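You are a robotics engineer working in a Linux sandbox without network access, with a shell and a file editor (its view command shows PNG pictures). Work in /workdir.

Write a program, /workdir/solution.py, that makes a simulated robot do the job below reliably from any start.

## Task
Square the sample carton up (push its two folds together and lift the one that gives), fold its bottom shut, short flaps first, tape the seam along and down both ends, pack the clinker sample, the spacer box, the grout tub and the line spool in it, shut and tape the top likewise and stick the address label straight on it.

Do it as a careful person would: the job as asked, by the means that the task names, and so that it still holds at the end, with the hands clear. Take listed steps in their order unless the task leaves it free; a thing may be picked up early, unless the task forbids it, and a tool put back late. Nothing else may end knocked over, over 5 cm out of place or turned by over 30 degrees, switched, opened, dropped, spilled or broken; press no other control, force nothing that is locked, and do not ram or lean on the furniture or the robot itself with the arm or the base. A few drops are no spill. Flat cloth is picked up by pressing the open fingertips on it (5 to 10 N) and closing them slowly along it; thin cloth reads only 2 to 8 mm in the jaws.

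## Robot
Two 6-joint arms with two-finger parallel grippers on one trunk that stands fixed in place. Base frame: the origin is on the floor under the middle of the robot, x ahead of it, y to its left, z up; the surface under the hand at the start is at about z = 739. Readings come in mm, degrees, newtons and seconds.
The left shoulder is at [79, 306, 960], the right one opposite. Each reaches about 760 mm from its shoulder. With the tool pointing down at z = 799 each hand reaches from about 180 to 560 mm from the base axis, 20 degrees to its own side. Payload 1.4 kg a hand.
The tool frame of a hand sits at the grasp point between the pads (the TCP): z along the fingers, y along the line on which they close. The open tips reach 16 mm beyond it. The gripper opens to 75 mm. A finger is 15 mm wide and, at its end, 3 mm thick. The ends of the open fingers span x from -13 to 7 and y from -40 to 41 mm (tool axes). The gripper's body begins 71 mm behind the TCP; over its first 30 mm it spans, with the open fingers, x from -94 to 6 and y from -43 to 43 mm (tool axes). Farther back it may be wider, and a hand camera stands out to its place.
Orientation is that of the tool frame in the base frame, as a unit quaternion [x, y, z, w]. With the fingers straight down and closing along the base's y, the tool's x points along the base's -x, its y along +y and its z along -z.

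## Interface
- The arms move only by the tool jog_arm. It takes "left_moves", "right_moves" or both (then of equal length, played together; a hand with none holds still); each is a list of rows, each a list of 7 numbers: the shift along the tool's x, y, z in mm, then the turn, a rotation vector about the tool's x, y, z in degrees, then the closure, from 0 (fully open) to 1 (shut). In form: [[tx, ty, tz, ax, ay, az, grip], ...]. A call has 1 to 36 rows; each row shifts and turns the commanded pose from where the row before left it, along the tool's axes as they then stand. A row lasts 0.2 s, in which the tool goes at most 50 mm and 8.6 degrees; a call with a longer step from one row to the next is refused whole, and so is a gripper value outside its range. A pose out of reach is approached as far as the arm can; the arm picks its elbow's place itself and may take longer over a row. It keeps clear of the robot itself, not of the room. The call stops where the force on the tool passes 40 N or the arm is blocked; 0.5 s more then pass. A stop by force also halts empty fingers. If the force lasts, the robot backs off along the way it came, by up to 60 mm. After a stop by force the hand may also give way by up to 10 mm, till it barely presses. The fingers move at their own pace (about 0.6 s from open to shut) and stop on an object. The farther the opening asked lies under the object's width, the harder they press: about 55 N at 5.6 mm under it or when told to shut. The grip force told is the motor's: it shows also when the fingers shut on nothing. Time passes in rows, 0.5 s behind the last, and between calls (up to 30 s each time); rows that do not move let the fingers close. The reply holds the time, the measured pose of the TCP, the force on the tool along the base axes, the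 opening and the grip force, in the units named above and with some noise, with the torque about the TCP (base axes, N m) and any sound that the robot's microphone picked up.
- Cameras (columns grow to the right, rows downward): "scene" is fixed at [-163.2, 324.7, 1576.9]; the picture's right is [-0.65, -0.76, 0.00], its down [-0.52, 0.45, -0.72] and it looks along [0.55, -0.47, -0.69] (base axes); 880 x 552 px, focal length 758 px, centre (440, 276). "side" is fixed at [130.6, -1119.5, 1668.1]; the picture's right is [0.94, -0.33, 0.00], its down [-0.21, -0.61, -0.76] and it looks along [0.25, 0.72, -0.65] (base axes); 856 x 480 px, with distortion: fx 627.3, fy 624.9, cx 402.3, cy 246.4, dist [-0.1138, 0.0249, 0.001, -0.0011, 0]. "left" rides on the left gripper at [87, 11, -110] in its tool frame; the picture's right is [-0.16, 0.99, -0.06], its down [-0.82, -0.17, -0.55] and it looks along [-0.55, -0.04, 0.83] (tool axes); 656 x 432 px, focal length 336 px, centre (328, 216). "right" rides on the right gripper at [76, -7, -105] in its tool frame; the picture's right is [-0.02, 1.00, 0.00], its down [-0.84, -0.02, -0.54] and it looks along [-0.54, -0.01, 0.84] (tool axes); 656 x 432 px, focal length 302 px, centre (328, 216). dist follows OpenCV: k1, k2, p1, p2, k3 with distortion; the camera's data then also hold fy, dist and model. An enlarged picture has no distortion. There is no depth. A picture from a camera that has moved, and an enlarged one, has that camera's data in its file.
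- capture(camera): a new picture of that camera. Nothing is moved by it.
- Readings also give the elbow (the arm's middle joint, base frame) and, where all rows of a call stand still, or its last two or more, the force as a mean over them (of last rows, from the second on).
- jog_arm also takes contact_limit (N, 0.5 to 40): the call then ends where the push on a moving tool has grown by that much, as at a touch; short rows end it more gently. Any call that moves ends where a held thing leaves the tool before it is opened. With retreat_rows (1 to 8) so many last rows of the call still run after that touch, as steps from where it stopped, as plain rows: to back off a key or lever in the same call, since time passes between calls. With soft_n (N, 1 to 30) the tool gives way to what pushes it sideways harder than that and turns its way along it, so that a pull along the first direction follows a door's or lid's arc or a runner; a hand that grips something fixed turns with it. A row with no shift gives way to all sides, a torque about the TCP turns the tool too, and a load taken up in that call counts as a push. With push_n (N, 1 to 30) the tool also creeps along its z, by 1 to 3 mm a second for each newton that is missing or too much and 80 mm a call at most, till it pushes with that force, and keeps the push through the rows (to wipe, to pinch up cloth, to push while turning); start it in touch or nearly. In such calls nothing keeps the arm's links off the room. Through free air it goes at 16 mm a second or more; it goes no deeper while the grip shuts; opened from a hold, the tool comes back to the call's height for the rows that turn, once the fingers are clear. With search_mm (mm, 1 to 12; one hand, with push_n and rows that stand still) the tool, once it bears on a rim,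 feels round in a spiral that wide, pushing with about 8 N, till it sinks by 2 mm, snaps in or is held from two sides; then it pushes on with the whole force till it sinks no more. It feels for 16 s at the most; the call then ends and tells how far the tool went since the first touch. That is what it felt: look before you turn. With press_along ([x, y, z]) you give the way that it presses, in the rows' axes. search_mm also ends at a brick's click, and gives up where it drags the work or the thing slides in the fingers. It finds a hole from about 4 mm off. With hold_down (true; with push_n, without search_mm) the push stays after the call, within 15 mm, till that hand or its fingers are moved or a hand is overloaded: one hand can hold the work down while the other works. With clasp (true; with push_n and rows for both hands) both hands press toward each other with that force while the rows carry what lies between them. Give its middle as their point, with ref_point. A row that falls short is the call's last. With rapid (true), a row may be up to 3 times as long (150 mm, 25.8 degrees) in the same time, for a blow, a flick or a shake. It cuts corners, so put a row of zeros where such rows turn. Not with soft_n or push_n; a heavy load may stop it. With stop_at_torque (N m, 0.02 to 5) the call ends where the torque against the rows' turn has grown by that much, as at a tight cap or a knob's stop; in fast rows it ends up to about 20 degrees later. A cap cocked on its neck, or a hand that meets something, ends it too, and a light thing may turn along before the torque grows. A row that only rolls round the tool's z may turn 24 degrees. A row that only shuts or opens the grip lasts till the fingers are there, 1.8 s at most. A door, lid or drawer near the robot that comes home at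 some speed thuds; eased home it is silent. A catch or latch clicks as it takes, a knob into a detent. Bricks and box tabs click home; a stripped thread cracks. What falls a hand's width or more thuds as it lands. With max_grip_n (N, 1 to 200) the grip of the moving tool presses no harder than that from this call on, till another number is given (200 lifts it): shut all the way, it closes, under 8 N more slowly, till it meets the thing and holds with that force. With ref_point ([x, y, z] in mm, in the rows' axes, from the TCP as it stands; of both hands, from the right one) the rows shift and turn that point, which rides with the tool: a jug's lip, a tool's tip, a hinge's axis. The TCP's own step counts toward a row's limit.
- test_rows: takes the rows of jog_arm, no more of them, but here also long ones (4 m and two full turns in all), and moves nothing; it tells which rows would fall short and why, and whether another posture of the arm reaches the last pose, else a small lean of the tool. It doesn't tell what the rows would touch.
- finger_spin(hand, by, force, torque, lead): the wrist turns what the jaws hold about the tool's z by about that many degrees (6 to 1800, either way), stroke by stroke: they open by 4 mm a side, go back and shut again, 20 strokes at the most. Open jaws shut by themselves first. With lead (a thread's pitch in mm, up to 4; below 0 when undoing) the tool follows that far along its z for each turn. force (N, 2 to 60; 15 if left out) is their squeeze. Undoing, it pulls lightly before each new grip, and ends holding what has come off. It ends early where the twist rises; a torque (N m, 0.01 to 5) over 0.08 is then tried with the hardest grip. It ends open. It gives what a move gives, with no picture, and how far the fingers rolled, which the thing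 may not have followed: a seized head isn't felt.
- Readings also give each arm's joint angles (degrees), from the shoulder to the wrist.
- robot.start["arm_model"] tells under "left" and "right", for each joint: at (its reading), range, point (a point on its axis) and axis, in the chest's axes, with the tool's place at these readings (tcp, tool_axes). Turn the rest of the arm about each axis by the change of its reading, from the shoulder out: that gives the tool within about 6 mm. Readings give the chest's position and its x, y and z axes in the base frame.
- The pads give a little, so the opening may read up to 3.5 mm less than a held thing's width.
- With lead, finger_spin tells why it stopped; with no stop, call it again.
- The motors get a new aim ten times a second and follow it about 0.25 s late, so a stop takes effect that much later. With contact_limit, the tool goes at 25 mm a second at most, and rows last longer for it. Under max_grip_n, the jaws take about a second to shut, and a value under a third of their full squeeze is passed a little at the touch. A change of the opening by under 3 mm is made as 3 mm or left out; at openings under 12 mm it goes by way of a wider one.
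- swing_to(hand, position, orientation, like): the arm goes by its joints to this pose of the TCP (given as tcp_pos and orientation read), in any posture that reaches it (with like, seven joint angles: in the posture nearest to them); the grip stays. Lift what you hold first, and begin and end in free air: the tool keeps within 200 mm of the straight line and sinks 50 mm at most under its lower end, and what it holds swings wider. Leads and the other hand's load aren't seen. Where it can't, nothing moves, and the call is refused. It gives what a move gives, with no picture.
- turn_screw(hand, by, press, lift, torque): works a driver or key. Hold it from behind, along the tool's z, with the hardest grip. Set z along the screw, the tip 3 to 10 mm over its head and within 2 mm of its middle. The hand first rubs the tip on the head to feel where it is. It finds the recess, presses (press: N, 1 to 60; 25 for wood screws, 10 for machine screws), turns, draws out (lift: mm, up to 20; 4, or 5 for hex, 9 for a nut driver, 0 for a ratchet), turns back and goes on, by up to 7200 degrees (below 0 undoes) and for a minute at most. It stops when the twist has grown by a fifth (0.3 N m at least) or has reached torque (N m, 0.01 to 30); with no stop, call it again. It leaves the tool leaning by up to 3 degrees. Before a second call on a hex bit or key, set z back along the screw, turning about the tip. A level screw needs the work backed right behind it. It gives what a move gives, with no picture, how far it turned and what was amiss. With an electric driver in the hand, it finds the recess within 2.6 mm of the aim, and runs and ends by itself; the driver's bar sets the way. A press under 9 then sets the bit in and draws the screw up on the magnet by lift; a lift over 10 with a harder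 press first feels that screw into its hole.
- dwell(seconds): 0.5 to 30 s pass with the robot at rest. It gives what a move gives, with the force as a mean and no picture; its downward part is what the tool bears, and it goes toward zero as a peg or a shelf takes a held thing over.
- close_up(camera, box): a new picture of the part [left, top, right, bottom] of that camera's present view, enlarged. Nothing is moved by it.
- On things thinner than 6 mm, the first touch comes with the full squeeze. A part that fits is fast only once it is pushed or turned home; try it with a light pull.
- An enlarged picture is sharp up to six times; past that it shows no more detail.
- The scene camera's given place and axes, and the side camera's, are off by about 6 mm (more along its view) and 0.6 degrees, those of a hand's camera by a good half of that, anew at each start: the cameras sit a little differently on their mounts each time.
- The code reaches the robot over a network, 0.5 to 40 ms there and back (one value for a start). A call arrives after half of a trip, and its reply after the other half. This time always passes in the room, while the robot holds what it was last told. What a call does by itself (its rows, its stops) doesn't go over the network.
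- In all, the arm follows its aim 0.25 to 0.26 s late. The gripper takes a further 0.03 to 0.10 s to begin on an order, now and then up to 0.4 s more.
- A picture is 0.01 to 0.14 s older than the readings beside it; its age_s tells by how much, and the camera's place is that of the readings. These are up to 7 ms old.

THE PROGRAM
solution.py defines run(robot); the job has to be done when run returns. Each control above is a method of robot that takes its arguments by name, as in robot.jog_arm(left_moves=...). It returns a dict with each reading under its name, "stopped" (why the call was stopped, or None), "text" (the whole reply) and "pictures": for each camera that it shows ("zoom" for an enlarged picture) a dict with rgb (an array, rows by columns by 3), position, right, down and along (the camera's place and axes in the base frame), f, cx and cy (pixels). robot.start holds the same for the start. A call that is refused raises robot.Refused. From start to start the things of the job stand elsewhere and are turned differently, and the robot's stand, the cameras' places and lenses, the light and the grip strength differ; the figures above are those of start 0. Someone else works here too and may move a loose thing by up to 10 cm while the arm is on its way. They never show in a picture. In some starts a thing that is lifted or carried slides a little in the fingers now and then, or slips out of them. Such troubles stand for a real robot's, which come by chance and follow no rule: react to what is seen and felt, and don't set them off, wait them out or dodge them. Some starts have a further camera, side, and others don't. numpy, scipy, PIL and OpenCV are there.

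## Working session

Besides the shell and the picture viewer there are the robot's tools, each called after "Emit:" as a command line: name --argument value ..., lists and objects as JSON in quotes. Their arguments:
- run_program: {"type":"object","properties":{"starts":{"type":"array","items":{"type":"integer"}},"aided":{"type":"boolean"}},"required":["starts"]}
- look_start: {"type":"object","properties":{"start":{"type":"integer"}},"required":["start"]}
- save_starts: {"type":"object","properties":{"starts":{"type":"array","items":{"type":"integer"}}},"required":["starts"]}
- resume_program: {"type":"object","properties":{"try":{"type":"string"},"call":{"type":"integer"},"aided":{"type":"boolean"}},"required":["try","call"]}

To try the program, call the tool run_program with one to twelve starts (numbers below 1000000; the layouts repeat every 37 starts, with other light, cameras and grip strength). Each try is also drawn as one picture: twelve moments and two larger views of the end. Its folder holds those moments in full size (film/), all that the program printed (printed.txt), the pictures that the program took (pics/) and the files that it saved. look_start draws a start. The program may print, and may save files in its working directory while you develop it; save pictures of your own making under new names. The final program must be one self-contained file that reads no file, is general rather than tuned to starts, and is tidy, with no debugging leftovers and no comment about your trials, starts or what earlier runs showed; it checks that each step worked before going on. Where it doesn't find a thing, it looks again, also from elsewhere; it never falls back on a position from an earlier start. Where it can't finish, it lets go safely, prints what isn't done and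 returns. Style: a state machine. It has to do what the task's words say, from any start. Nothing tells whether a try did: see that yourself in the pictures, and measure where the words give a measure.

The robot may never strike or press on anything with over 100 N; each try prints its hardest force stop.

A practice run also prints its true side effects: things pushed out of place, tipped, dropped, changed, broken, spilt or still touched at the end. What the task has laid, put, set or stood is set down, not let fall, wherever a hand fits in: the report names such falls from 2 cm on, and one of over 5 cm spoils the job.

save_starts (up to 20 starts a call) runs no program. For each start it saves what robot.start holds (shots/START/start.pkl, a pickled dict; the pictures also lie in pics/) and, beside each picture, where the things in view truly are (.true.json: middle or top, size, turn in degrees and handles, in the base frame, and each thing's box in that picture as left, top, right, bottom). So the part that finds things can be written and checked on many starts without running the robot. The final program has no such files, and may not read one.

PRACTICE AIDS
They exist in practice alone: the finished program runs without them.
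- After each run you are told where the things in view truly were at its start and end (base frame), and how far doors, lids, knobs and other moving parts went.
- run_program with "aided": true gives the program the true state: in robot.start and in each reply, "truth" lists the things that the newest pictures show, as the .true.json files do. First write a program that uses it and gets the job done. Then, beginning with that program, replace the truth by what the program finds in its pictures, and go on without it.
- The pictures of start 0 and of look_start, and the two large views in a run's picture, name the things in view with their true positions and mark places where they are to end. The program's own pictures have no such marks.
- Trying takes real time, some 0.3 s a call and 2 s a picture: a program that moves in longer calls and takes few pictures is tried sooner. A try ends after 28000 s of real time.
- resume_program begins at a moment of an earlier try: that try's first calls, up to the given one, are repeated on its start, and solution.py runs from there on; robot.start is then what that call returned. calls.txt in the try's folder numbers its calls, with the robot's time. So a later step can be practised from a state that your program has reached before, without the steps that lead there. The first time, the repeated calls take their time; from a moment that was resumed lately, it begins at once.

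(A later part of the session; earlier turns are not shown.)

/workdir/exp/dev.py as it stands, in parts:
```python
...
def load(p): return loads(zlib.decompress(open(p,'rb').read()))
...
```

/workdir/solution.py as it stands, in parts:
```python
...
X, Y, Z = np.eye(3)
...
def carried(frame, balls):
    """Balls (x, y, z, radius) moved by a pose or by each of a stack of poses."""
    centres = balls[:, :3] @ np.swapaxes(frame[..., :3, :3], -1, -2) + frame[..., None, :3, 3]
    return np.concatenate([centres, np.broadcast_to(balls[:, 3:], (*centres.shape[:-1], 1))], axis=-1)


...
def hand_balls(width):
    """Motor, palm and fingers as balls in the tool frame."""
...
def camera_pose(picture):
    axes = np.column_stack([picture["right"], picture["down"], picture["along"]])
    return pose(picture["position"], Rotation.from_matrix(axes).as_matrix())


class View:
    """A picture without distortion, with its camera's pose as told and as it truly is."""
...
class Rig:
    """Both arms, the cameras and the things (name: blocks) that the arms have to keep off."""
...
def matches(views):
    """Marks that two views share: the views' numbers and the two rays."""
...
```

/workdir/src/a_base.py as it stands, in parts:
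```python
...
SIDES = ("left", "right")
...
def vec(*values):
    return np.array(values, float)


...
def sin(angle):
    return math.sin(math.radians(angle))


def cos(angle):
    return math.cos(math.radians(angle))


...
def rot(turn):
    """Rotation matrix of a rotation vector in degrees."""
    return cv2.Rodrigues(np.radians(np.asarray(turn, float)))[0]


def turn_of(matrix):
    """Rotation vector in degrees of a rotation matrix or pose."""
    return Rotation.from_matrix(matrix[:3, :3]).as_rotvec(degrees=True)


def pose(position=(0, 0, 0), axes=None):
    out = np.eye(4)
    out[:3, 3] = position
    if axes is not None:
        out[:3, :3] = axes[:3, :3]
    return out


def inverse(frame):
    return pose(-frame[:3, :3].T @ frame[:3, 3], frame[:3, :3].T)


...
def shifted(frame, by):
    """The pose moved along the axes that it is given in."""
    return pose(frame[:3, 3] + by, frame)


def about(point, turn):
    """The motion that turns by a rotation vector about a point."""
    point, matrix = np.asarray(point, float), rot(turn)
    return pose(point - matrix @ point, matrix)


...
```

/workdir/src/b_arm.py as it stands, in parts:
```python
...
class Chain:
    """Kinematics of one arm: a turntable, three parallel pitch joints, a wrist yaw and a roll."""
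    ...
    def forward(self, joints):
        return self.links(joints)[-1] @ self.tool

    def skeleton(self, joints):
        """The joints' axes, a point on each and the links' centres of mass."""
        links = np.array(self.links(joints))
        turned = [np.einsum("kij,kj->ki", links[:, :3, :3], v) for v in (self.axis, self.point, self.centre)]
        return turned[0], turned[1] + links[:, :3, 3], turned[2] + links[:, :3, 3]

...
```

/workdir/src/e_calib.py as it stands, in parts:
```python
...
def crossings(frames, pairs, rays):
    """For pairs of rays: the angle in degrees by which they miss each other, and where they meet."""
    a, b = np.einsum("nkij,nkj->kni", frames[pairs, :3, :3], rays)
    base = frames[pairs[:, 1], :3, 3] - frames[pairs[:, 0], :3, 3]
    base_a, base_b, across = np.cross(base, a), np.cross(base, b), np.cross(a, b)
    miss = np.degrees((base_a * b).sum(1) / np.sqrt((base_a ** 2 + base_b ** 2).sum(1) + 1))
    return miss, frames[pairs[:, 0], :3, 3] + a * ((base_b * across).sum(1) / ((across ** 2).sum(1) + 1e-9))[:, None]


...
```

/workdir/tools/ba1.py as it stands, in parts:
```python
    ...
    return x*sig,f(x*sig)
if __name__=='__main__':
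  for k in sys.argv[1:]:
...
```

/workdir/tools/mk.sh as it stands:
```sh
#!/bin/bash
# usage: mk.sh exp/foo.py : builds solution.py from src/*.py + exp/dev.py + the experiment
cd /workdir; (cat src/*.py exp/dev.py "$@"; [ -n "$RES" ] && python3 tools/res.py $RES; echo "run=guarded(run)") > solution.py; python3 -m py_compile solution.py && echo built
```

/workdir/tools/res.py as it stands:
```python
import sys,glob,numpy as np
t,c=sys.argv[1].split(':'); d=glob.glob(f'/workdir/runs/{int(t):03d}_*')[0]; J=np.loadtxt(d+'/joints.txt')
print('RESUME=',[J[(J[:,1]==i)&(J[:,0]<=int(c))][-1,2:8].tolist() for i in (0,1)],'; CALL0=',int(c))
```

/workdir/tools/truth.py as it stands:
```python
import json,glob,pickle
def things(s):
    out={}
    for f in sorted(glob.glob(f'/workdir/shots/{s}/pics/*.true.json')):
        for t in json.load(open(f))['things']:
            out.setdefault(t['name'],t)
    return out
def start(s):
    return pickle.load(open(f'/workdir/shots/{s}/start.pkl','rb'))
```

Emit:
run_program --starts '[111,112,113,116,117,118]' --aided true

```text
start 111: the program ran to its end; ended at 130 s after 116 calls; force stops 0; side effects: none; picture: runs/058_start111/film.png
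truly, at the start (base frame, mm): sample carton middle [371.0, -266.0, 741.0], turned -67.0 degrees; clinker sample middle [297.0, 3.0, 752.0], turned -118.0 degrees; sample carton inside top [330.0, -283.0, 823.0], turned -67.0 degrees; spacer box middle [438.0, -25.0, 756.0], turned 131.0 degrees; grout tub middle [436.0, 98.0, 757.0], turned 67.0 degrees; line spool middle [345.0, 128.0, 758.0], turned 23.0 degrees; address label middle [547.0, 17.0, 815.0], turned -89.0 degrees; sample carton left bottom flap middle [279.0, -272.0, 748.0], turned to 0.0 degrees (shut 90.0, open 0.0); sample carton left wall middle [359.0, -238.0, 748.0], turned to 2.0 degrees (shut 90.0, open 0.0); sample carton front bottom flap middle [287.0, -301.0, 741.0], turned to 0.0 degrees (shut 90.0, open 0.0); sample carton left top flap middle [440.0, -205.0, 748.0], turned to 0.0 degrees (shut 90.0, open 0.0); sample carton front top flap middle [455.0, -231.0, 741.0], turned to 0.0 degrees (shut 90.0, open 0.0); sample carton back bottom flap middle [348.0, -449.0, 751.0], turned to 0.0 degrees (shut 90.0, open 0.0); sample carton back wall middle [432.0, -414.0, 751.0], turned to 178.0 degrees (shut 90.0, open 0.0); sample carton right bottom flap middle [363.0, -475.0, 744.0], turned to -0.0 degrees (shut 90.0, open 0.0); crayon pack middle [484.0, 227.0, 750.0], turned -27.0 degrees
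truly, at the end (base frame, mm): sample carton middle [371.0, -266.0, 741.0], turned -67.0 degrees; clinker sample middle [297.0, 3.0, 752.0], turned -118.0 degrees; sample carton inside top [330.0, -283.0, 823.0], turned -67.0 degrees; spacer box middle [438.0, -25.0, 756.0], turned 131.0 degrees; grout tub middle [436.0, 98.0, 757.0], turned 67.0 degrees; line spool middle [345.0, 128.0, 758.0], turned 23.0 degrees; address label middle [547.0, 17.0, 815.0], turned -89.0 degrees; sample carton back bottom flap middle [348.0, -449.0, 751.0], turned to 0.0 degrees (shut 90.0, open 0.0); sample carton right bottom flap middle [363.0, -475.0, 744.0], turned to -0.0 degrees (shut 90.0, open 0.0); sample carton back wall middle [432.0, -414.0, 751.0], turned to 178.0 degrees (shut 90.0, open 0.0); sample carton right wall middle [444.0, -442.0, 744.0], turned to 2.0 degrees (shut 90.0, open 0.0); sample carton front bottom flap middle [287.0, -301.0, 741.0], turned to 0.0 degrees (shut 90.0, open 0.0); sample carton left bottom flap middle [279.0, -272.0, 748.0], turned to 0.0 degrees (shut 90.0, open 0.0); sample carton back top flap middle [517.0, -378.0, 751.0], turned to 0.0 degrees (shut 90.0, open 0.0); crayon pack middle [484.0, 227.0, 750.0], turned -27.0 degrees; sample carton left wall middle [359.0, -238.0, 748.0], turned to 2.0 degrees (shut 90.0, open 0.0)
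truly, parts that move: sample carton left bottom flap turns from 90 (shut) to 0 (open) degrees: 0 at the start, 0 to 0 on the way, 0 at the end; sample carton left wall turns from 90 (shut) to 0 (open) degrees: 2 at the start, 2 to 2 on the way, 2 at the end; sample carton front bottom flap turns from 90 (shut) to 0 (open) degrees: 0 at the start, 0 to 0 on the way, 0 at the end; sample carton left top flap turns from 90 (shut) to 0 (open) degrees: 0 at the start, 0 to 0 on the way, 0 at the end; sample carton front top flap turns from 90 (shut) to 0 (open) degrees: 0 at the start, 0 to 0 on the way, 0 at the end; sample carton back bottom flap turns from 90 (shut) to 0 (open) degrees: 0 at the start, 0 to 0 on the way, 0 at the end; sample carton back wall turns from 90 (shut) to 0 (open) degrees: 178 at the start, 178 to 178 on the way, 178 at the end; sample carton right bottom flap turns from 90 (shut) to 0 (open) degrees: -0 at the start, -0 to -0 on the way, -0 at the end

start 112: the program ran to its end; ended at 128 s after 117 calls; force stops 0; side effects: none; picture: runs/058_start112/film.png
truly, at the start (base frame, mm): sample carton middle [503.0, -77.0, 737.0], turned -63.0 degrees; clinker sample middle [403.0, 163.0, 748.0], turned 91.0 degrees; sample carton inside top [463.0, -97.0, 819.0], turned -63.0 degrees; spacer box middle [503.0, 113.0, 753.0], turned -76.0 degrees; grout tub middle [470.0, 234.0, 756.0], turned 104.0 degrees; line spool middle [352.0, 319.0, 753.0], turned -140.0 degrees; address label middle [578.0, 221.0, 811.0], turned -94.0 degrees; sample carton left bottom flap middle [411.0, -90.0, 744.0], turned to 0.0 degrees (shut 90.0, open 0.0); sample carton front bottom flap middle [421.0, -118.0, 737.0],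 turned to 0.0 degrees (shut 90.0, open 0.0); sample carton left wall middle [489.0, -51.0, 744.0], turned to 2.0 degrees (shut 90.0, open 0.0); sample carton back bottom flap middle [492.0, -261.0, 747.0], turned to 0.0 degrees (shut 90.0, open 0.0); label feeder middle [603.0, 219.0, 773.0], turned -94.0 degrees; sample carton left top flap middle [567.0, -12.0, 744.0], turned to 0.0 degrees (shut 90.0, open 0.0); sample carton front top flap middle [584.0, -37.0, 737.0], turned to 0.0 degrees (shut 90.0, open 0.0); sample carton right bottom flap middle [509.0, -287.0, 740.0], turned to -0.0 degrees (shut 90.0, open 0.0); crayon pack middle [547.0, 402.0, 746.0], turned 23.0 degrees
truly, at the end (base frame, mm): clinker sample middle [403.0, 163.0, 748.0], turned 91.0 degrees; sample carton inside top [463.0, -97.0, 819.0], turned -63.0 degrees; spacer box middle [503.0, 113.0, 753.0], turned -76.0 degrees; grout tub middle [470.0, 234.0, 756.0], turned 104.0 degrees; line spool middle [352.0, 319.0, 753.0], turned -140.0 degrees; address label middle [578.0, 221.0, 811.0], turned -94.0 degrees; sample carton back bottom flap middle [492.0, -261.0, 747.0], turned to 0.0 degrees (shut 90.0, open 0.0); sample carton right bottom flap middle [509.0, -287.0, 740.0], turned to -0.0 degrees (shut 90.0, open 0.0); red tape gun middle [556.0, -409.0, 764.0], turned 1.0 degrees; crayon pack middle [547.0, 402.0, 746.0], turned 23.0 degrees; label feeder middle [603.0, 219.0, 773.0], turned -94.0 degrees; sample carton right wall middle [587.0, -248.0, 740.0], turned to 2.0 degrees (shut 90.0, open 0.0); sample carton back wall middle [574.0, -221.0, 747.0], turned to 178.0 degrees (shut 90.0, open 0.0); sample carton front bottom flap middle [421.0, -118.0, 737.0], turned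 to 0.0 degrees (shut 90.0, open 0.0); spare tape roll middle [617.0, -643.0, 759.0], turned -85.0 degrees; sample carton left bottom flap middle [411.0, -90.0, 744.0], turned to 0.0 degrees (shut 90.0, open 0.0)
truly, parts that move: sample carton left bottom flap turns from 90 (shut) to 0 (open) degrees: 0 at the start, 0 to 0 on the way, 0 at the end; sample carton front bottom flap turns from 90 (shut) to 0 (open) degrees: 0 at the start, 0 to 0 on the way, 0 at the end; sample carton left wall turns from 90 (shut) to 0 (open) degrees: 2 at the start, 2 to 2 on the way, 2 at the end; sample carton back bottom flap turns from 90 (shut) to 0 (open) degrees: 0 at the start, 0 to 0 on the way, 0 at the end; sample carton left top flap turns from 90 (shut) to 0 (open) degrees: 0 at the start, 0 to 0 on the way, 0 at the end; sample carton front top flap turns from 90 (shut) to 0 (open) degrees: 0 at the start, 0 to 0 on the way, 0 at the end; sample carton right bottom flap turns from 90 (shut) to 0 (open) degrees: -0 at the start, -0 to -0 on the way, -0 at the end; sample carton right wall turns from 90 (shut) to 0 (open) degrees: 2 at the start, 2 to 2 on the way, 2 at the end

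start 113: the program ran to its end; ended at 123 s after 116 calls; force stops 0; side effects: none; picture: runs/058_start113/film.png
truly, at the start (base frame, mm): sample carton middle [464.0, -227.0, 736.0], turned -54.0 degrees; clinker sample middle [412.0, -7.0, 747.0], turned -177.0 degrees; sample carton inside top [428.0, -253.0, 818.0], turned -54.0 degrees; spacer box middle [496.0, 95.0, 751.0], turned -67.0 degrees; grout tub middle [356.0, 69.0, 754.0], turned 119.0 degrees; line spool middle [510.0, -17.0, 753.0], turned 60.0 degrees; address label middle [612.0, 21.0, 809.0], turned -78.0 degrees; sample carton left bottom flap middle [375.0, -254.0, 743.0], turned to 0.0 degrees (shut 90.0, open 0.0); sample carton front bottom flap middle [390.0, -281.0, 736.0], turned to 0.0 degrees (shut 90.0, open 0.0); sample carton left wall middle [446.0, -203.0, 743.0], turned to 2.0 degrees (shut 90.0, open 0.0); crayon pack middle [550.0, 256.0, 745.0], turned -22.0 degrees; sample carton back bottom flap middle [484.0, -410.0, 746.0], turned to 0.0 degrees (shut 90.0, open 0.0); sample carton left top flap middle [517.0, -151.0, 743.0], turned to 0.0 degrees (shut 90.0, open 0.0); sample carton front top flap middle [538.0, -173.0, 736.0], turned to 0.0 degrees (shut 90.0, open 0.0); sample carton back wall middle [558.0, -356.0, 746.0], turned to 178.0 degrees (shut 90.0, open 0.0); sample carton back top flap middle [632.0, -303.0, 746.0], turned to 0.0 degrees (shut 90.0, open 0.0)
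truly, at the end (base frame, mm): sample carton middle [464.0, -227.0, 736.0], turned -54.0 degrees; clinker sample middle [412.0, -7.0, 747.0], turned -177.0 degrees; sample carton inside top [428.0, -253.0, 818.0], turned -54.0 degrees; spacer box middle [496.0, 95.0, 751.0], turned -67.0 degrees; grout tub middle [356.0, 69.0, 754.0], turned 119.0 degrees; line spool middle [510.0, -17.0, 753.0], turned 60.0 degrees; address label middle [612.0, 21.0, 809.0], turned -78.0 degrees; sample carton back bottom flap middle [484.0, -410.0, 746.0], turned to 0.0 degrees (shut 90.0, open 0.0); sample carton front bottom flap middle [390.0, -281.0, 736.0], turned to 0.0 degrees (shut 90.0, open 0.0); sample carton right bottom flap middle [505.0, -432.0, 739.0], turned to -0.0 degrees (shut 90.0, open 0.0); sample carton left bottom flap middle [375.0, -254.0, 743.0], turned to 0.0 degrees (shut 90.0, open 0.0); sample carton back wall middle [558.0, -356.0, 746.0], turned to 178.0 degrees (shut 90.0, open 0.0); sample carton right wall middle [576.0, -381.0, 739.0], turned to 2.0 degrees (shut 90.0, open 0.0); sample carton left wall middle [446.0, -203.0, 743.0], turned to 2.0 degrees (shut 90.0, open 0.0); crayon pack middle [550.0, 256.0, 745.0], turned -22.0 degrees; red tape gun middle [573.0, -615.0, 763.0], turned 23.0 degrees
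truly, parts that move: sample carton left bottom flap turns from 90 (shut) to 0 (open) degrees: 0 at the start, 0 to 0 on the way, 0 at the end; sample carton front bottom flap turns from 90 (shut) to 0 (open) degrees: 0 at the start, 0 to 0 on the way, 0 at the end; sample carton left wall turns from 90 (shut) to 0 (open) degrees: 2 at the start, 2 to 2 on the way, 2 at the end; sample carton back bottom flap turns from 90 (shut) to 0 (open) degrees: 0 at the start, 0 to 0 on the way, 0 at the end; sample carton left top flap turns from 90 (shut) to 0 (open) degrees: 0 at the start, 0 to 0 on the way, 0 at the end; sample carton front top flap turns from 90 (shut) to 0 (open) degrees: 0 at the start, 0 to 0 on the way, 0 at the end; sample carton back wall turns from 90 (shut) to 0 (open) degrees: 178 at the start, 178 to 178 on the way, 178 at the end; sample carton back top flap turns from 90 (shut) to 0 (open) degrees: 0 at the start, 0 to 0 on the way, 0 at the end

start 116: the program ran to its end; ended at 131 s after 116 calls; force stops 0; side effects: none; picture: runs/058_start116/film.png
truly, at the start (base frame, mm): sample carton middle [442.0, -138.0, 744.0], turned -100.0 degrees; clinker sample middle [339.0, 53.0, 754.0], turned -102.0 degrees; sample carton inside top [398.0, -131.0, 826.0], turned -100.0 degrees; spacer box middle [470.0, 28.0, 759.0], turned 0.0 degrees; grout tub middle [336.0, 240.0, 762.0], turned -161.0 degrees; line spool middle [459.0, 159.0, 760.0], turned 166.0 degrees; address label middle [568.0, 96.0, 817.0], turned -88.0 degrees; sample carton left bottom flap middle [361.0, -94.0, 751.0], turned to 0.0 degrees (shut 90.0, open 0.0); sample carton front bottom flap middle [352.0, -123.0, 744.0], turned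 to 0.0 degrees (shut 90.0, open 0.0); sample carton left wall middle [447.0, -108.0, 751.0], turned to 2.0 degrees (shut 90.0, open 0.0); sample carton back bottom flap middle [325.0, -281.0, 753.0], turned to 0.0 degrees (shut 90.0, open 0.0); sample carton right bottom flap middle [324.0, -311.0, 747.0], turned to -0.0 degrees (shut 90.0, open 0.0); sample carton back wall middle [415.0, -296.0, 753.0], turned to 178.0 degrees (shut 90.0, open 0.0); sample carton left top flap middle [533.0, -123.0, 751.0], turned to 0.0 degrees (shut 90.0, open 0.0); sample carton front top flap middle [532.0, -153.0, 744.0], turned to 0.0 degrees (shut 90.0, open 0.0); sample carton right wall middle [410.0, -326.0, 747.0], turned to 2.0 degrees (shut 90.0, open 0.0)
truly, at the end (base frame, mm): sample carton middle [442.0, -138.0, 744.0], turned -100.0 degrees; clinker sample middle [339.0, 53.0, 754.0], turned -102.0 degrees; sample carton inside top [398.0, -131.0, 826.0], turned -100.0 degrees; spacer box middle [470.0, 28.0, 759.0], turned 0.0 degrees; grout tub middle [336.0, 240.0, 762.0], turned -161.0 degrees; line spool middle [459.0, 159.0, 760.0], turned 166.0 degrees; address label middle [568.0, 96.0, 817.0], turned -88.0 degrees; sample carton right bottom flap middle [324.0, -311.0, 747.0], turned to -0.0 degrees (shut 90.0, open 0.0); sample carton right wall middle [410.0, -326.0, 747.0], turned to 2.0 degrees (shut 90.0, open 0.0); sample carton back bottom flap middle [325.0, -281.0, 753.0], turned to 0.0 degrees (shut 90.0, open 0.0); sample carton back wall middle [415.0, -296.0, 753.0], turned to 178.0 degrees (shut 90.0, open 0.0); red tape gun middle [481.0, -578.0, 771.0], turned 6.0 degrees; crayon pack middle [493.0, 303.0, 753.0], turned -6.0 degrees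; sample carton right top flap middle [497.0, -340.0, 747.0], turned to -0.0 degrees (shut 90.0, open 0.0); sample carton back top flap middle [505.0, -311.0, 753.0], turned to 0.0 degrees (shut 90.0, open 0.0); sample carton front bottom flap middle [352.0, -123.0, 744.0], turned to 0.0 degrees (shut 90.0, open 0.0)
truly, parts that move: sample carton left bottom flap turns from 90 (shut) to 0 (open) degrees: 0 at the start, 0 to 0 on the way, 0 at the end; sample carton front bottom flap turns from 90 (shut) to 0 (open) degrees: 0 at the start, 0 to 0 on the way, 0 at the end; sample carton left wall turns from 90 (shut) to 0 (open) degrees: 2 at the start, 2 to 2 on the way, 2 at the end; sample carton back bottom flap turns from 90 (shut) to 0 (open) degrees: 0 at the start, 0 to 0 on the way, 0 at the end; sample carton right bottom flap turns from 90 (shut) to 0 (open) degrees: -0 at the start, -0 to -0 on the way, -0 at the end; sample carton back wall turns from 90 (shut) to 0 (open) degrees: 178 at the start, 178 to 178 on the way, 178 at the end; sample carton left top flap turns from 90 (shut) to 0 (open) degrees: 0 at the start, 0 to 0 on the way, 0 at the end; sample carton front top flap turns from 90 (shut) to 0 (open) degrees: 0 at the start, 0 to 0 on the way, 0 at the end

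start 117: the program ran to its end; ended at 125 s after 116 calls; force stops 0; side effects: none; picture: runs/058_start117/film.png
truly, at the start (base frame, mm): clinker sample middle [338.0, 4.0, 746.0], turned -62.0 degrees; sample carton inside top [410.0, -261.0, 817.0], turned -83.0 degrees; spacer box middle [475.0, 82.0, 751.0], turned 93.0 degrees; grout tub middle [513.0, -91.0, 753.0], turned -160.0 degrees; line spool middle [425.0, 188.0, 750.0], turned -156.0 degrees; address label middle [591.0, -38.0, 808.0], turned -94.0 degrees; sample carton left bottom flap middle [364.0, -236.0, 742.0], turned to 0.0 degrees (shut 90.0, open 0.0); sample carton front bottom flap middle [364.0, -267.0, 735.0], turned to 0.0 degrees (shut 90.0, open 0.0); sample carton left wall middle [451.0, -226.0, 742.0], turned to 2.0 degrees (shut 90.0, open 0.0); sample carton back bottom flap middle [383.0, -425.0, 744.0], turned to 0.0 degrees (shut 90.0, open 0.0); sample carton right bottom flap middle [390.0, -455.0, 738.0], turned to -0.0 degrees (shut 90.0, open 0.0); sample carton back wall middle [473.0, -415.0, 744.0], turned to 178.0 degrees (shut 90.0, open 0.0); sample carton left top flap middle [537.0, -215.0, 742.0], turned to 0.0 degrees (shut 90.0, open 0.0); sample carton right wall middle [477.0, -445.0, 738.0], turned to 2.0 degrees (shut 90.0, open 0.0); sample carton front top flap middle [545.0, -245.0, 735.0], turned to 0.0 degrees (shut 90.0, open 0.0); crayon pack middle [557.0, 170.0, 744.0], turned -36.0 degrees
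truly, at the end (base frame, mm): clinker sample middle [338.0, 4.0, 746.0], turned -62.0 degrees; sample carton inside top [410.0, -261.0, 817.0], turned -83.0 degrees; spacer box middle [475.0, 82.0, 751.0], turned 93.0 degrees; grout tub middle [513.0, -91.0, 753.0], turned -160.0 degrees; line spool middle [425.0, 188.0, 750.0], turned -156.0 degrees; address label middle [591.0, -38.0, 808.0], turned -94.0 degrees; sample carton back bottom flap middle [383.0, -425.0, 744.0], turned to 0.0 degrees (shut 90.0, open 0.0); sample carton right bottom flap middle [390.0, -455.0, 738.0], turned to -0.0 degrees (shut 90.0, open 0.0); sample carton back wall middle [473.0, -415.0, 744.0], turned to 178.0 degrees (shut 90.0, open 0.0); sample carton right wall middle [477.0, -445.0, 738.0], turned to 2.0 degrees (shut 90.0, open 0.0); sample carton front bottom flap middle [364.0, -267.0, 735.0], turned to 0.0 degrees (shut 90.0, open 0.0); sample carton left bottom flap middle [364.0, -236.0, 742.0], turned to 0.0 degrees (shut 90.0, open 0.0); red tape gun middle [472.0, -596.0, 762.0], turned -15.0 degrees; sample carton back top flap middle [564.0, -404.0, 744.0], turned to 0.0 degrees (shut 90.0, open 0.0); sample carton right top flap middle [564.0, -434.0, 738.0], turned to -0.0 degrees (shut 90.0, open 0.0); sample carton left wall middle [451.0, -226.0, 742.0], turned to 2.0 degrees (shut 90.0, open 0.0)
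truly, parts that move: sample carton left bottom flap turns from 90 (shut) to 0 (open) degrees: 0 at the start, 0 to 0 on the way, 0 at the end; sample carton front bottom flap turns from 90 (shut) to 0 (open) degrees: 0 at the start, 0 to 0 on the way, 0 at the end; sample carton left wall turns from 90 (shut) to 0 (open) degrees: 2 at the start, 2 to 2 on the way, 2 at the end; sample carton back bottom flap turns from 90 (shut) to 0 (open) degrees: 0 at the start, 0 to 0 on the way, 0 at the end; sample carton right bottom flap turns from 90 (shut) to 0 (open) degrees: -0 at the start, -0 to -0 on the way, -0 at the end; sample carton back wall turns from 90 (shut) to 0 (open) degrees: 178 at the start, 178 to 178 on the way, 178 at the end; sample carton left top flap turns from 90 (shut) to 0 (open) degrees: 0 at the start, 0 to 0 on the way, 0 at the end; sample carton right wall turns from 90 (shut) to 0 (open) degrees: 2 at the start, 2 to 2 on the way, 2 at the end

start 118: the program ran to its end; ended at 131 s after 116 calls; force stops 0; side effects: none; picture: runs/058_start118/film.png
truly, at the start (base frame, mm): sample carton middle [446.0, -208.0, 750.0], turned -85.0 degrees; clinker sample middle [425.0, -16.0, 761.0], turned 24.0 degrees; sample carton inside top [402.0, -211.0, 832.0], turned -85.0 degrees; spacer box middle [412.0, 145.0, 766.0], turned -28.0 degrees; grout tub middle [379.0, 54.0, 769.0], turned 20.0 degrees; line spool middle [340.0, 284.0, 765.0], turned 153.0 degrees; address label middle [592.0, 49.0, 823.0], turned -83.0 degrees; sample carton left bottom flap middle [357.0, -185.0, 757.0], turned to 0.0 degrees (shut 90.0, open 0.0); sample carton front bottom flap middle [355.0, -215.0, 750.0], turned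 to 0.0 degrees (shut 90.0, open 0.0); sample carton left wall middle [444.0, -178.0, 757.0], turned to 2.0 degrees (shut 90.0, open 0.0); crayon pack middle [528.0, 286.0, 759.0], turned 39.0 degrees; sample carton back bottom flap middle [368.0, -374.0, 760.0], turned to 0.0 degrees (shut 90.0, open 0.0); label feeder middle [617.0, 52.0, 786.0], turned -83.0 degrees; sample carton left top flap middle [531.0, -171.0, 757.0], turned to 0.0 degrees (shut 90.0, open 0.0); sample carton front top flap middle [537.0, -200.0, 750.0], turned to 0.0 degrees (shut 90.0, open 0.0); sample carton right bottom flap middle [374.0, -404.0, 753.0], turned to -0.0 degrees (shut 90.0, open 0.0)
truly, at the end (base frame, mm): sample carton middle [446.0, -208.0, 750.0], turned -85.0 degrees; clinker sample middle [425.0, -16.0, 761.0], turned 24.0 degrees; sample carton inside top [402.0, -211.0, 832.0], turned -85.0 degrees; spacer box middle [412.0, 145.0, 766.0], turned -28.0 degrees; grout tub middle [379.0, 54.0, 769.0], turned 20.0 degrees; line spool middle [340.0, 284.0, 765.0], turned 153.0 degrees; address label middle [592.0, 49.0, 823.0], turned -83.0 degrees; sample carton right bottom flap middle [374.0, -404.0, 753.0], turned to -0.0 degrees (shut 90.0, open 0.0); sample carton back bottom flap middle [368.0, -374.0, 760.0], turned to 0.0 degrees (shut 90.0, open 0.0); sample carton right wall middle [461.0, -397.0, 753.0], turned to 2.0 degrees (shut 90.0, open 0.0); sample carton back wall middle [459.0, -367.0, 760.0], turned to 178.0 degrees (shut 90.0, open 0.0); sample carton right top flap middle [549.0, -390.0, 753.0], turned to -0.0 degrees (shut 90.0, open 0.0); sample carton back top flap middle [550.0, -360.0, 760.0], turned to 0.0 degrees (shut 90.0, open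 0.0); sample carton front bottom flap middle [355.0, -215.0, 750.0], turned to 0.0 degrees (shut 90.0, open 0.0); crayon pack middle [528.0, 286.0, 759.0], turned 39.0 degrees; sample carton left bottom flap middle [357.0, -185.0, 757.0], turned to 0.0 degrees (shut 90.0, open 0.0)
truly, parts that move: sample carton left bottom flap turns from 90 (shut) to 0 (open) degrees: 0 at the start, 0 to 0 on the way, 0 at the end; sample carton front bottom flap turns from 90 (shut) to 0 (open) degrees: 0 at the start, 0 to 0 on the way, 0 at the end; sample carton left wall turns from 90 (shut) to 0 (open) degrees: 2 at the start, 2 to 2 on the way, 2 at the end; sample carton back bottom flap turns from 90 (shut) to 0 (open) degrees: 0 at the start, 0 to 0 on the way, 0 at the end; sample carton left top flap turns from 90 (shut) to 0 (open) degrees: 0 at the start, 0 to 0 on the way, 0 at the end; sample carton front top flap turns from 90 (shut) to 0 (open) degrees: 0 at the start, 0 to 0 on the way, 0 at the end; sample carton right bottom flap turns from 90 (shut) to 0 (open) degrees: -0 at the start, -0 to -0 on the way, -0 at the end; sample carton right wall turns from 90 (shut) to 0 (open) degrees: 2 at the start, 2 to 2 on the way, 2 at the end
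```

```bash
cd /workdir && cat runs/058*/log.txt | sed -E "s/'sample carton[a-z ]*',? ?//g" | cut -c1-420; ls runs | tail -8; du -sh runs/058_start111; df -h /workdir | tail -1; cat runs/058_start111/printed.txt | head -5 | cut -c1-300
```

```text
bench 736.5 [739.0, 772.0] [array([-1.6,  0.1,  0. ,  4.6,  1.7, -3. ]), array([ 2.1, -0.4, -0.1, -0.7,  0.2, -0.4])] 9.300449118 ['clinker sample', 'spacer box', 'grout tub', 'line spool', 'address label', 'crayon pack', 'red tape gun', 'label feeder', 'pouch pack', 'spare tape roll', ]
bench 731.25 [735.0, 771.0] [array([ 0.3, -1.1,  0.6, -1.9,  1.4, -5.1]), array([ 1.6, -0.7, -0. , -2. ,  3.4,  0.1])] 8.82855789 ['clinker sample', 'spacer box', 'grout tub', 'line spool', 'address label', 'label feeder', 'crayon pack', 'red tape gun', 'spare tape roll', ]
bench 734.0 [734.0, 767.0] [array([ 0.1, -0.4,  0.1,  1.4, -0.4, -0.1]), array([-0.3, -0.3, -0.5,  3.4,  0.2,  0.5])] 8.933434097000001 ['clinker sample', 'spacer box', 'grout tub', 'line spool', 'address label', 'crayon pack', 'red tape gun', 'label feeder', 'pouch pack', 'spare tape roll', ]
bench 736.5 [742.0, 775.0] [array([-0.8, -0. , -0.2, -1.8, -1.2, -3.1]), array([ 0.6, -0.3, -0.3, -2.5,  1. ,  3.1])] 10.133274389 ['clinker sample', 'spacer box', 'grout tub', 'line spool', 'address label', 'red tape gun', 'crayon pack', 'label feeder', 'spare tape roll']
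bench 724.75 [733.0, 769.0] [array([ 0.5, -0.1,  0.2, -1.8,  1.4,  1.2]), array([-0.4, -0. ,  0.1, -1. , -0.3,  0.7])] 8.480173796999999 ['clinker sample', 'spacer box', 'grout tub', 'line spool', 'address label', 'crayon pack', 'red tape gun', 'label feeder', 'spare tape roll']
bench 744.0 [748.0, 785.0] [array([-0.2, -0.1,  0.2,  0.8,  0.2,  1. ]), array([-0.6,  0.2, -0.3,  1.5, -1.7,  4.4])] 9.150132292999999 ['clinker sample', 'spacer box', 'grout tub', 'line spool', 'address label', 'crayon pack', 'label feeder', 'red tape gun', 'spare tape roll']
056_start3
056_start8
058_start111
058_start112
058_start113
058_start116
058_start117
058_start118
37M	runs/058_start111
/dev/vda        252G  2.7G   79G   4% /
```

```bash
cd /workdir
cat > tools/sv.py <<'E'
import sys; sys.path[:0]=['/workdir/tools','/workdir']
import solution as S, glob, pickle, os, time, numpy as np
from solution import *
import builtins; P=builtins.print
class Fake:
    def __init__(s,st): s.start=st
def survey(d):
    D=S.load(d+'/survey.pkl'); rig=Rig(Fake(D['start']))
    for h in rig.hands: h.width=h.jaws=0
    D['rig']=rig; D['z']=D['truth']['spacer box']['foot_top_z'][0]; return D
DIRS=sorted(os.path.dirname(p) for p in glob.glob('/workdir/runs/*/survey.pkl'))
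E
cat > tmp/c0.py <<'E'
import sys; sys.path.insert(0,'tools')
from sv import *
import truth as TR
out=[]
for d in DIRS:
    D=survey(d); out+=[dict(n=d[-3:],m=matches(D['views']),told=np.array([v.told for v in D['views']]),cam=[v.camera for v in D['views']],q=D['postures'],model=D['start']['arm_model'],z=D['z'])]
for k in (3,8,23):
    D=pickle.load(open(f'runs/056_start{k}/cal.pkl','rb')); V=[View(v['side'],v['pic'],camera_pose(v['pic']),[carried(v['read'],hand_balls(0))]) for v in D['views']]
    out+=[dict(n=str(k),m=matches(V),told=np.array([v.told for v in V]),cam=[v.camera for v in V],q=[[v['joints']]*2 for v in D['views']],aim=[v['aim'] for v in D['views']],model=D['model'],z=TR.things(k)['spacer box']['foot_top_z'][0])]
pickle.dump(out,open('tmp/cal.pkl','wb'))
for o in out: P(o['n'],len(o['m'][0]),np.bincount(o['m'][0].ravel())[:26])
E
time python3 tmp/c0.py
```

```text
111 10245 [ 695  940  954 1035  796  925 1028  589  785  555  924  708  844  847  934  476  175  562  401  312 1049  989 1176 1098  922  771]
112 9106 [ 620  749 1059 1119  870  941  991  756  759  467  851  705  834  692  617  407  249  335  373  352  893  940  919  990  724]
113 10316 [ 759  863 1009 1046  771 1029 1074  648  728  591  897  821  917  740  693  707  373  527  504  433  966  941 1114 1073  834  574]
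116 10984 [ 724 1030 1069 1166  841 1017 1131  723  814  632 1062  704  810  955  960  741  370  415  550  395  905 1012 1103 1076  902  861]
117 8841 [ 426  592  838  900  452  836  973  435  526  137 1023  742  844  840  799  801  303  540  531  329  673  751  844  879  771  897]
118 10186 [ 579 1003 1000 1017  486 1013 1054  464  568  312 1008  789  911  903  935  694  462  723  774  541  469  918  925 1172  703  949]
3 56448 [1789 2107 2123 1834 2023 2124 2509 2250 2411 2252 2000 2235 2076 2210 1972 1783 2321 1511 1771 2041 2125 2549 1399 1835 2430 1519]
8 66462 [2417 2286 1333 2412 2155 2337 2297 2566 2203 2266 2705 2533 2047 2574 2607 2595 1685 2257 2542 2605 1787 1648 2180 2013 1976 2435]
23 58442 [2056 1800 1856 2162 2128 2261 2460 2423  955 2546 2661 2077 2543 2358 1596 2395 1272 1683 2203 1956 2196 2406 1628 1624 1710 1545]
real	1m35.264s
user	1m57.881s
sys	0m8.633s
```

```bash
cd /workdir && cat > tmp/c1.py <<'E'
import sys; sys.path.insert(0,'tools')
from sv import *
from scipy import sparse, optimize
np.set_printoptions(precision=2)
O=pickle.load(open('tmp/cal.pkl','rb'))
def miss(F,rays):
    a,b=np.einsum('nkij,nkj->kni',F[:,:,:3,:3],rays); base=F[:,1,:3,3]-F[:,0,:3,3]; ba,bb=np.cross(base,a),np.cross(base,b)
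    return np.degrees((ba*b).sum(1)/np.sqrt((ba**2+bb**2).sum(1)+1))
tw=lambda x: pose(x[:3],rot(x[3:]))
for o in O:
    pairs,rays=o['m']; st=max(1,len(pairs)//20000); pairs,rays=pairs[::st],rays[::st]; F=o['told'].copy(); n=len(F); N=len(pairs); x=np.zeros(6*n); sp=np.tile([30,30,30,5,5,5],n)
    for tol in (4,2,1,.5,.3,.15,.1,.1,.1,.1):
        G=F[pairs]; r=miss(G,rays); J=np.zeros((N,2,6))
        for k in (0,1):
            for e in range(6): H=G.copy(); H[:,k]=(F@tw(np.eye(6)[e]*1e-3))[pairs[:,k]]; J[:,k,e]=(miss(H,rays)-r)*1e3
        w=1/(tol*(1+(r/tol)**2))/2; A=sparse.csr_matrix(((J*w[:,None,None]).ravel(),(np.repeat(np.arange(N),12),(pairs[:,:,None]*6+np.arange(6)).ravel())),shape=(N,6*n))
        d=-np.linalg.solve((A.T@A).toarray()+np.diag(1/sp**2),A.T@(w*r)+x/sp**2); x+=d; F=np.array([f@tw(e) for f,e in zip(F,d.reshape(-1,6))])
    m,p=crossings(F,pairs,rays); p=p[(abs(m)<.1)&(abs(p[:,2]-o['z'])<40)]; c=vec(np.median(p[:,2]),0,0); B=np.c_[np.ones(len(p)),p[:,0]-450,p[:,1]+150]
    for t in (10,5,3,2,1,1): w=1/(1+((B@c-p[:,2])/t)**2); c=np.linalg.lstsq(B*w[:,None],p[:,2]*w,rcond=None)[0]
    Lv=shifted(about(vec(450,-150,c[0]),np.degrees([-c[2],c[1],0])),(o['z']-c[0])*Z); o['F']=Lv@F
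    P(o['n'],'miss',np.median(abs(m)).round(3),'plane',vec(c[0]-o['z'],*np.degrees(c[1:])),np.percentile(B@c-p[:,2],[10,25,75,90]))
    o.pop('m')
pickle.dump(O,open('tmp/cal2.pkl','wb'))
E
time python3 tmp/c1.py
cat > tmp/c2.py <<'E'
import sys; sys.path.insert(0,'tools')
from sv import *
from scipy import optimize
np.set_printoptions(precision=2)
O=pickle.load(open('tmp/cal2.pkl','rb'))
def torque(c,q):
    axes,points,centres=c.skeleton(q); outward=np.triu(np.tile(c.MASS,(6,1))); return np.cross(outward@centres-outward.sum(1,keepdims=True)*points,axes)[:,2]*.00981
def prep(o):
    o['CH']=CH=[Chain(o['model'][s],vec(0,0,960)) for s in SIDES]; o['own']=own=[[k for k,c in enumerate(o['cam']) if c==s] for s in SIDES]
    o['Q']=Q=[np.array([o['q'][k][h] for k in own[h]]) for h in (0,1)]; o['G']=[np.array([torque(CH[h],q) for q in Q[h]]) for h in (0,1)]
    o['K']=[np.linalg.inv(CH[h].forward(Q[h]))@o['told'][own[h]] for h in (0,1)]
def res(o,x,world):
    out=[]; x=x.reshape(2,-1,6)
    for h in (0,1):
        Q,G=o['Q'][h],o['G'][h]; y=x[h]
        q=Q+y[0]+(y[2]+vec(0,.05,.05,.3,.3,.3))*G+(y[3]+vec(0,0,0,.13,.13,.13))*np.tanh(G/.05)+y[4]*np.sin(np.radians(Q))+y[5]*np.cos(np.radians(Q))
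        C=shifted(about(o['CH'][h].foot,y[6,3:]),y[6,:3])@o['CH'][h].forward(q)@o['K'][h]@pose(y[1,:3],rot(y[1,3:]))
        F=o['F'][o['own'][h]].copy(); c=vec(450,-150,o['z']); F[:,:3,3]=c+(F[:,:3,3]-c)*(1+world[6]/100); F=shifted(about(c,world[3:6]),world[:3])@F
        out+=[np.c_[F[:,:3,3]-C[:,:3,3],Rotation.from_matrix(F[:,:3,:3]@C[:,:3,:3].swapaxes(1,2)).as_rotvec(degrees=True)]]
    return np.vstack(out)
def solve(o,sig,ws):
    s=np.r_[np.tile(np.ravel(sig),2),ws]; u=s>0
    def full(y): x=np.zeros(len(s)); x[u]=y*s[u]; return x
    f=lambda y:np.r_[(res(o,full(y)[:-7],full(y)[-7:])/vec(.7,.7,.7,.1,.1,.1)).ravel(),y]
    x=full(optimize.least_squares(f,np.zeros(u.sum()),method='lm').x); return x,res(o,x[:-7],x[-7:])
for o in O: prep(o)
base=[[2]*6,[3,3,3,.35,.35,.35]]; z=[0]*6
if __name__=='__main__':
  for name,sig in (('base',base+[z]*5),('flex',base+[[0,.1,.1,.5,.5,.5],[0,0,0,.2,.2,.2],z,z,z]),('flex+ecc',base+[[0,.1,.1,.5,.5,.5],[0,0,0,.2,.2,.2],[.5]*6,[.5]*6,z]),('flex+foot',base+[[0,.1,.1,.5,.5,.5],[0,0,0,.2,.2,.2],z,z,[3,3,3,.5,.5,.5]])):
    P(name)
    for o in O:
        x,r=solve(o,sig,[100]*7); P(' ',o['n'],'rms',r.std(0),'z,tilt',x[-5:-2])
E
time python3 tmp/c2.py
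```

```text
111 miss 0.022 plane [ 5.05  0.08 -0.74] [-31.15 -12.52   0.16   1.02]
112 miss 0.028 plane [-6.61 -0.61 -0.34] [-19.76 -11.37   0.18   0.99]
113 miss 0.029 plane [ 0.58  0.72 -0.13] [-22.47 -11.65   0.23   1.11]
116 miss 0.034 plane [-0.57 -1.11  0.11] [-33.81 -11.42   0.28   1.2 ]
117 miss 0.027 plane [-2.46 -0.53 -0.07] [-23.41 -12.6    0.19   1.18]
118 miss 0.023 plane [ 6.95  0.29 -0.37] [-13.06 -12.03   0.14   0.8 ]
3 miss 0.048 plane [ 3.43 -0.39  0.76] [-21.2   -9.98   0.32   1.32]
8 miss 0.047 plane [ 3.79 -0.42 -0.7 ] [-26.1  -12.37   0.24   1.31]
23 miss 0.043 plane [ 3.94  0.99 -1.1 ] [-10.38  -2.86   1.31   3.5 ]
base
  111 rms [1.16 1.54 1.09 0.23 0.26 0.14] z,tilt [-3.46 -0.19  1.12]
  112 rms [1.05 1.18 0.78 0.1  0.1  0.15] z,tilt [-6.24  0.1   0.57]
  113 rms [0.47 0.63 0.62 0.13 0.11 0.14] z,tilt [0.4  0.06 0.55]
  116 rms [0.81 0.76 1.09 0.1  0.16 0.15] z,tilt [-6.81 -0.12  1.09]
  117 rms [0.47 0.52 0.45 0.08 0.1  0.14] z,tilt [-6.21 -0.07  1.09]
  118 rms [0.82 1.05 0.76 0.1  0.14 0.13] z,tilt [-0.8   0.02  0.9 ]
  3 rms [0.74 0.92 0.62 0.07 0.08 0.14] z,tilt [-3.88 -0.03  0.8 ]
  8 rms [0.68 0.78 0.48 0.08 0.07 0.14] z,tilt [-7.38  0.06  1.08]
  23 rms [0.64 0.83 0.56 0.11 0.11 0.13] z,tilt [-1.14 -0.01  1.74]
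flex
  111 rms [1.21 1.4  0.91 0.2  0.18 0.15] z,tilt [-5.82 -0.23  1.19]
  112 rms [1.02 1.1  0.69 0.08 0.09 0.14] z,tilt [-7.34  0.09  0.56]
  113 rms [0.45 0.67 0.62 0.09 0.08 0.14] z,tilt [-0.13  0.02  0.56]
  116 rms [0.76 0.75 0.95 0.09 0.12 0.14] z,tilt [-6.61 -0.13  1.09]
  117 rms [0.43 0.43 0.5  0.06 0.07 0.13] z,tilt [-7.59 -0.04  1.1 ]
  118 rms [0.85 1.03 0.76 0.08 0.13 0.13] z,tilt [-0.6  -0.01  0.85]
  3 rms [0.74 0.92 0.62 0.06 0.07 0.13] z,tilt [-4.16 -0.03  0.83]
  8 rms [0.69 0.79 0.44 0.07 0.06 0.13] z,tilt [-8.04  0.07  1.17]
  23 rms [0.6  0.81 0.55 0.08 0.09 0.12] z,tilt [-1.69 -0.01  1.86]
flex+ecc
  111 rms [1.04 1.21 0.82 0.17 0.15 0.11] z,tilt [-6.71 -0.23  1.22]
  112 rms [0.74 0.72 0.64 0.08 0.08 0.08] z,tilt [-6.94  0.08  0.57]
  113 rms [0.45 0.67 0.57 0.07 0.07 0.08] z,tilt [0.47 0.01 0.59]
  116 rms [0.64 0.64 0.78 0.08 0.12 0.11] z,tilt [-5.96 -0.14  1.18]
  117 rms [0.39 0.45 0.47 0.06 0.06 0.06] z,tilt [-7.52 -0.03  1.16]
  118 rms [0.71 0.71 0.68 0.06 0.12 0.08] z,tilt [-0.15 -0.01  0.89]
  3 rms [0.48 0.68 0.46 0.06 0.06 0.1 ] z,tilt [-3.21  0.01  0.87]
  8 rms [0.55 0.64 0.37 0.05 0.06 0.11] z,tilt [-6.77  0.08  1.21]
  23 rms [0.53 0.72 0.51 0.08 0.07 0.1 ] z,tilt [-1.54  0.    1.83]
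flex+foot
  111 rms [1.15 1.24 0.83 0.19 0.16 0.14] z,tilt [-4.1  -0.06  1.16]
  112 rms [0.63 0.63 0.39 0.09 0.08 0.14] z,tilt [-3.28  0.04  0.52]
  113 rms [0.44 0.62 0.59 0.07 0.06 0.14] z,tilt [-1.1   0.07  0.6 ]
  116 rms [0.75 0.73 0.9  0.09 0.12 0.14] z,tilt [-7.59 -0.12  1.11]
  117 rms [0.42 0.43 0.46 0.05 0.07 0.13] z,tilt [-6.84 -0.07  1.07]
  118 rms [0.66 0.58 0.57 0.06 0.12 0.13] z,tilt [-4.25  0.05  0.92]
  3 rms [0.4  0.56 0.36 0.05 0.06 0.12] z,tilt [-6.68 -0.    0.9 ]
  8 rms [0.5  0.58 0.31 0.06 0.06 0.12] z,tilt [-8.02 -0.09  1.15]
  23 rms [0.52 0.71 0.43 0.06 0.07 0.12] z,tilt [-0.69  0.04  1.83]
real	0m6.873s
user	0m6.624s
sys	0m0.165s

real	0m6.411s
user	0m6.379s
sys	0m0.054s
```

```bash
cd /workdir && cat > tmp/c3.py <<'E'
exec(open('tmp/c2.py').read().split("if __name__")[0])
for o in O[:6]:
    P(o['n'],*[turn_of(o['F'][k]@inverse(o['told'][k])) for k in range(20,len(o['F']))])
for o in O:
    x,r=solve(o,base+[[0,.1,.1,.5,.5,.5],[0,0,0,.2,.2,.2],z,z,[10,10,10,2,2,2]],[0,0,0,0,0,0,100]); y=x[:-7].reshape(2,-1,6)
    P(o['n'],r.std(0),'foot',y[0,6],y[1,6],'off2',y[:,0,1])
D=survey(DIRS[0]); P(D['start']['chest axes'],D['start']['chest position'])
E
time python3 tmp/c3.py
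```

```text
111 [ 0.29 -0.51  0.88] [0.26 0.21 1.01] [ 0.29 -0.5   0.87] [0.25 0.2  1.01] [ 0.29 -0.5   0.88] [0.26 0.2  1.02]
112 [ 0.32 -0.26  0.27] [ 0.54 -0.08  0.07] [ 0.33 -0.27  0.28] [ 0.54 -0.08  0.08] [ 0.55 -0.1   0.1 ]
113 [-0.43  0.2  -0.44] [-0.21  0.27 -0.08] [-0.44  0.22 -0.41] [-0.21  0.27 -0.1 ] [-0.43  0.2  -0.43] [-0.2   0.28 -0.1 ]
116 [0.69 0.19 0.37] [-0.14 -0.08  0.93] [0.68 0.17 0.38] [-0.15 -0.08  0.93] [0.69 0.18 0.38] [-0.14 -0.09  0.92]
117 [-0.25  0.8  -0.02] [ 0.18 -0.08 -0.01] [-0.26  0.79 -0.02] [ 0.18 -0.09 -0.  ] [-0.28  0.77  0.01] [ 0.17 -0.1   0.01]
118 [ 0.04 -0.23  0.64] [0.24 0.06 0.34] [ 0.04 -0.24  0.63] [0.24 0.05 0.35] [ 0.03 -0.24  0.65] [0.24 0.06 0.35]
111 [1.15 1.24 0.83 0.19 0.16 0.14] foot [11.97 -9.3  -4.23  0.21 -1.42  0.1 ] [ 0.46 -5.21 -2.67  0.18 -0.91  0.35] off2 [0.62 0.68]
112 [0.62 0.63 0.4  0.09 0.08 0.14] foot [-4.6  -9.58 -0.27 -0.16 -0.51 -0.04] [-3.87 -2.61 -0.76 -0.04 -0.54  0.72] off2 [-0.14 -0.31]
113 [0.45 0.62 0.59 0.07 0.06 0.14] foot [ 9.65 -1.13 -3.24 -0.08 -0.82  0.01] [13.67 -2.17 -2.5  -0.05 -0.38 -0.02] off2 [0.21 0.05]
116 [0.75 0.73 0.9  0.09 0.12 0.14] foot [-15.42  -0.71   0.51   0.08  -1.06   0.49] [-11.67  -1.68  -0.5    0.16  -1.17   0.39] off2 [ 0.56 -0.06]
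117 [0.42 0.43 0.46 0.05 0.07 0.13] foot [-0.92  1.41  0.04  0.1  -0.92 -0.35] [-2.26  2.1  -0.6   0.06 -1.22 -0.29] off2 [0.36 0.67]
118 [0.66 0.57 0.58 0.06 0.12 0.13] foot [ 1.38 -0.49 -2.35 -0.01 -1.05  0.26] [ 7.23 -6.6  -1.39 -0.04 -0.78  0.03] off2 [0.16 0.42]
3 [0.4  0.56 0.36 0.05 0.06 0.12] foot [-2.88 15.44  1.25 -0.04 -1.12 -0.43] [ 6.12  8.66  0.06 -0.1  -0.68 -0.76] off2 [ 0.05 -0.27]
8 [0.49 0.59 0.31 0.06 0.06 0.12] foot [-21.78  -5.75   1.82   0.14  -1.13   0.96] [  9.8  -10.    -1.02  -0.24  -1.19   0.33] off2 [0.11 0.42]
23 [0.51 0.71 0.42 0.06 0.07 0.12] foot [  7.53 -10.08 -11.68   0.02  -2.14   0.01] [ 18.26  -7.26 -10.8   -0.05  -1.51   0.44] off2 [ 0.32 -0.02]
[[1.0, 0.0, 0.0], [0.0, 1.0, 0.0], [0.0, 0.0, 1.0]] [0.1, 0.1, 959.9]
real	0m2.177s
user	0m2.225s
sys	0m0.094s
```

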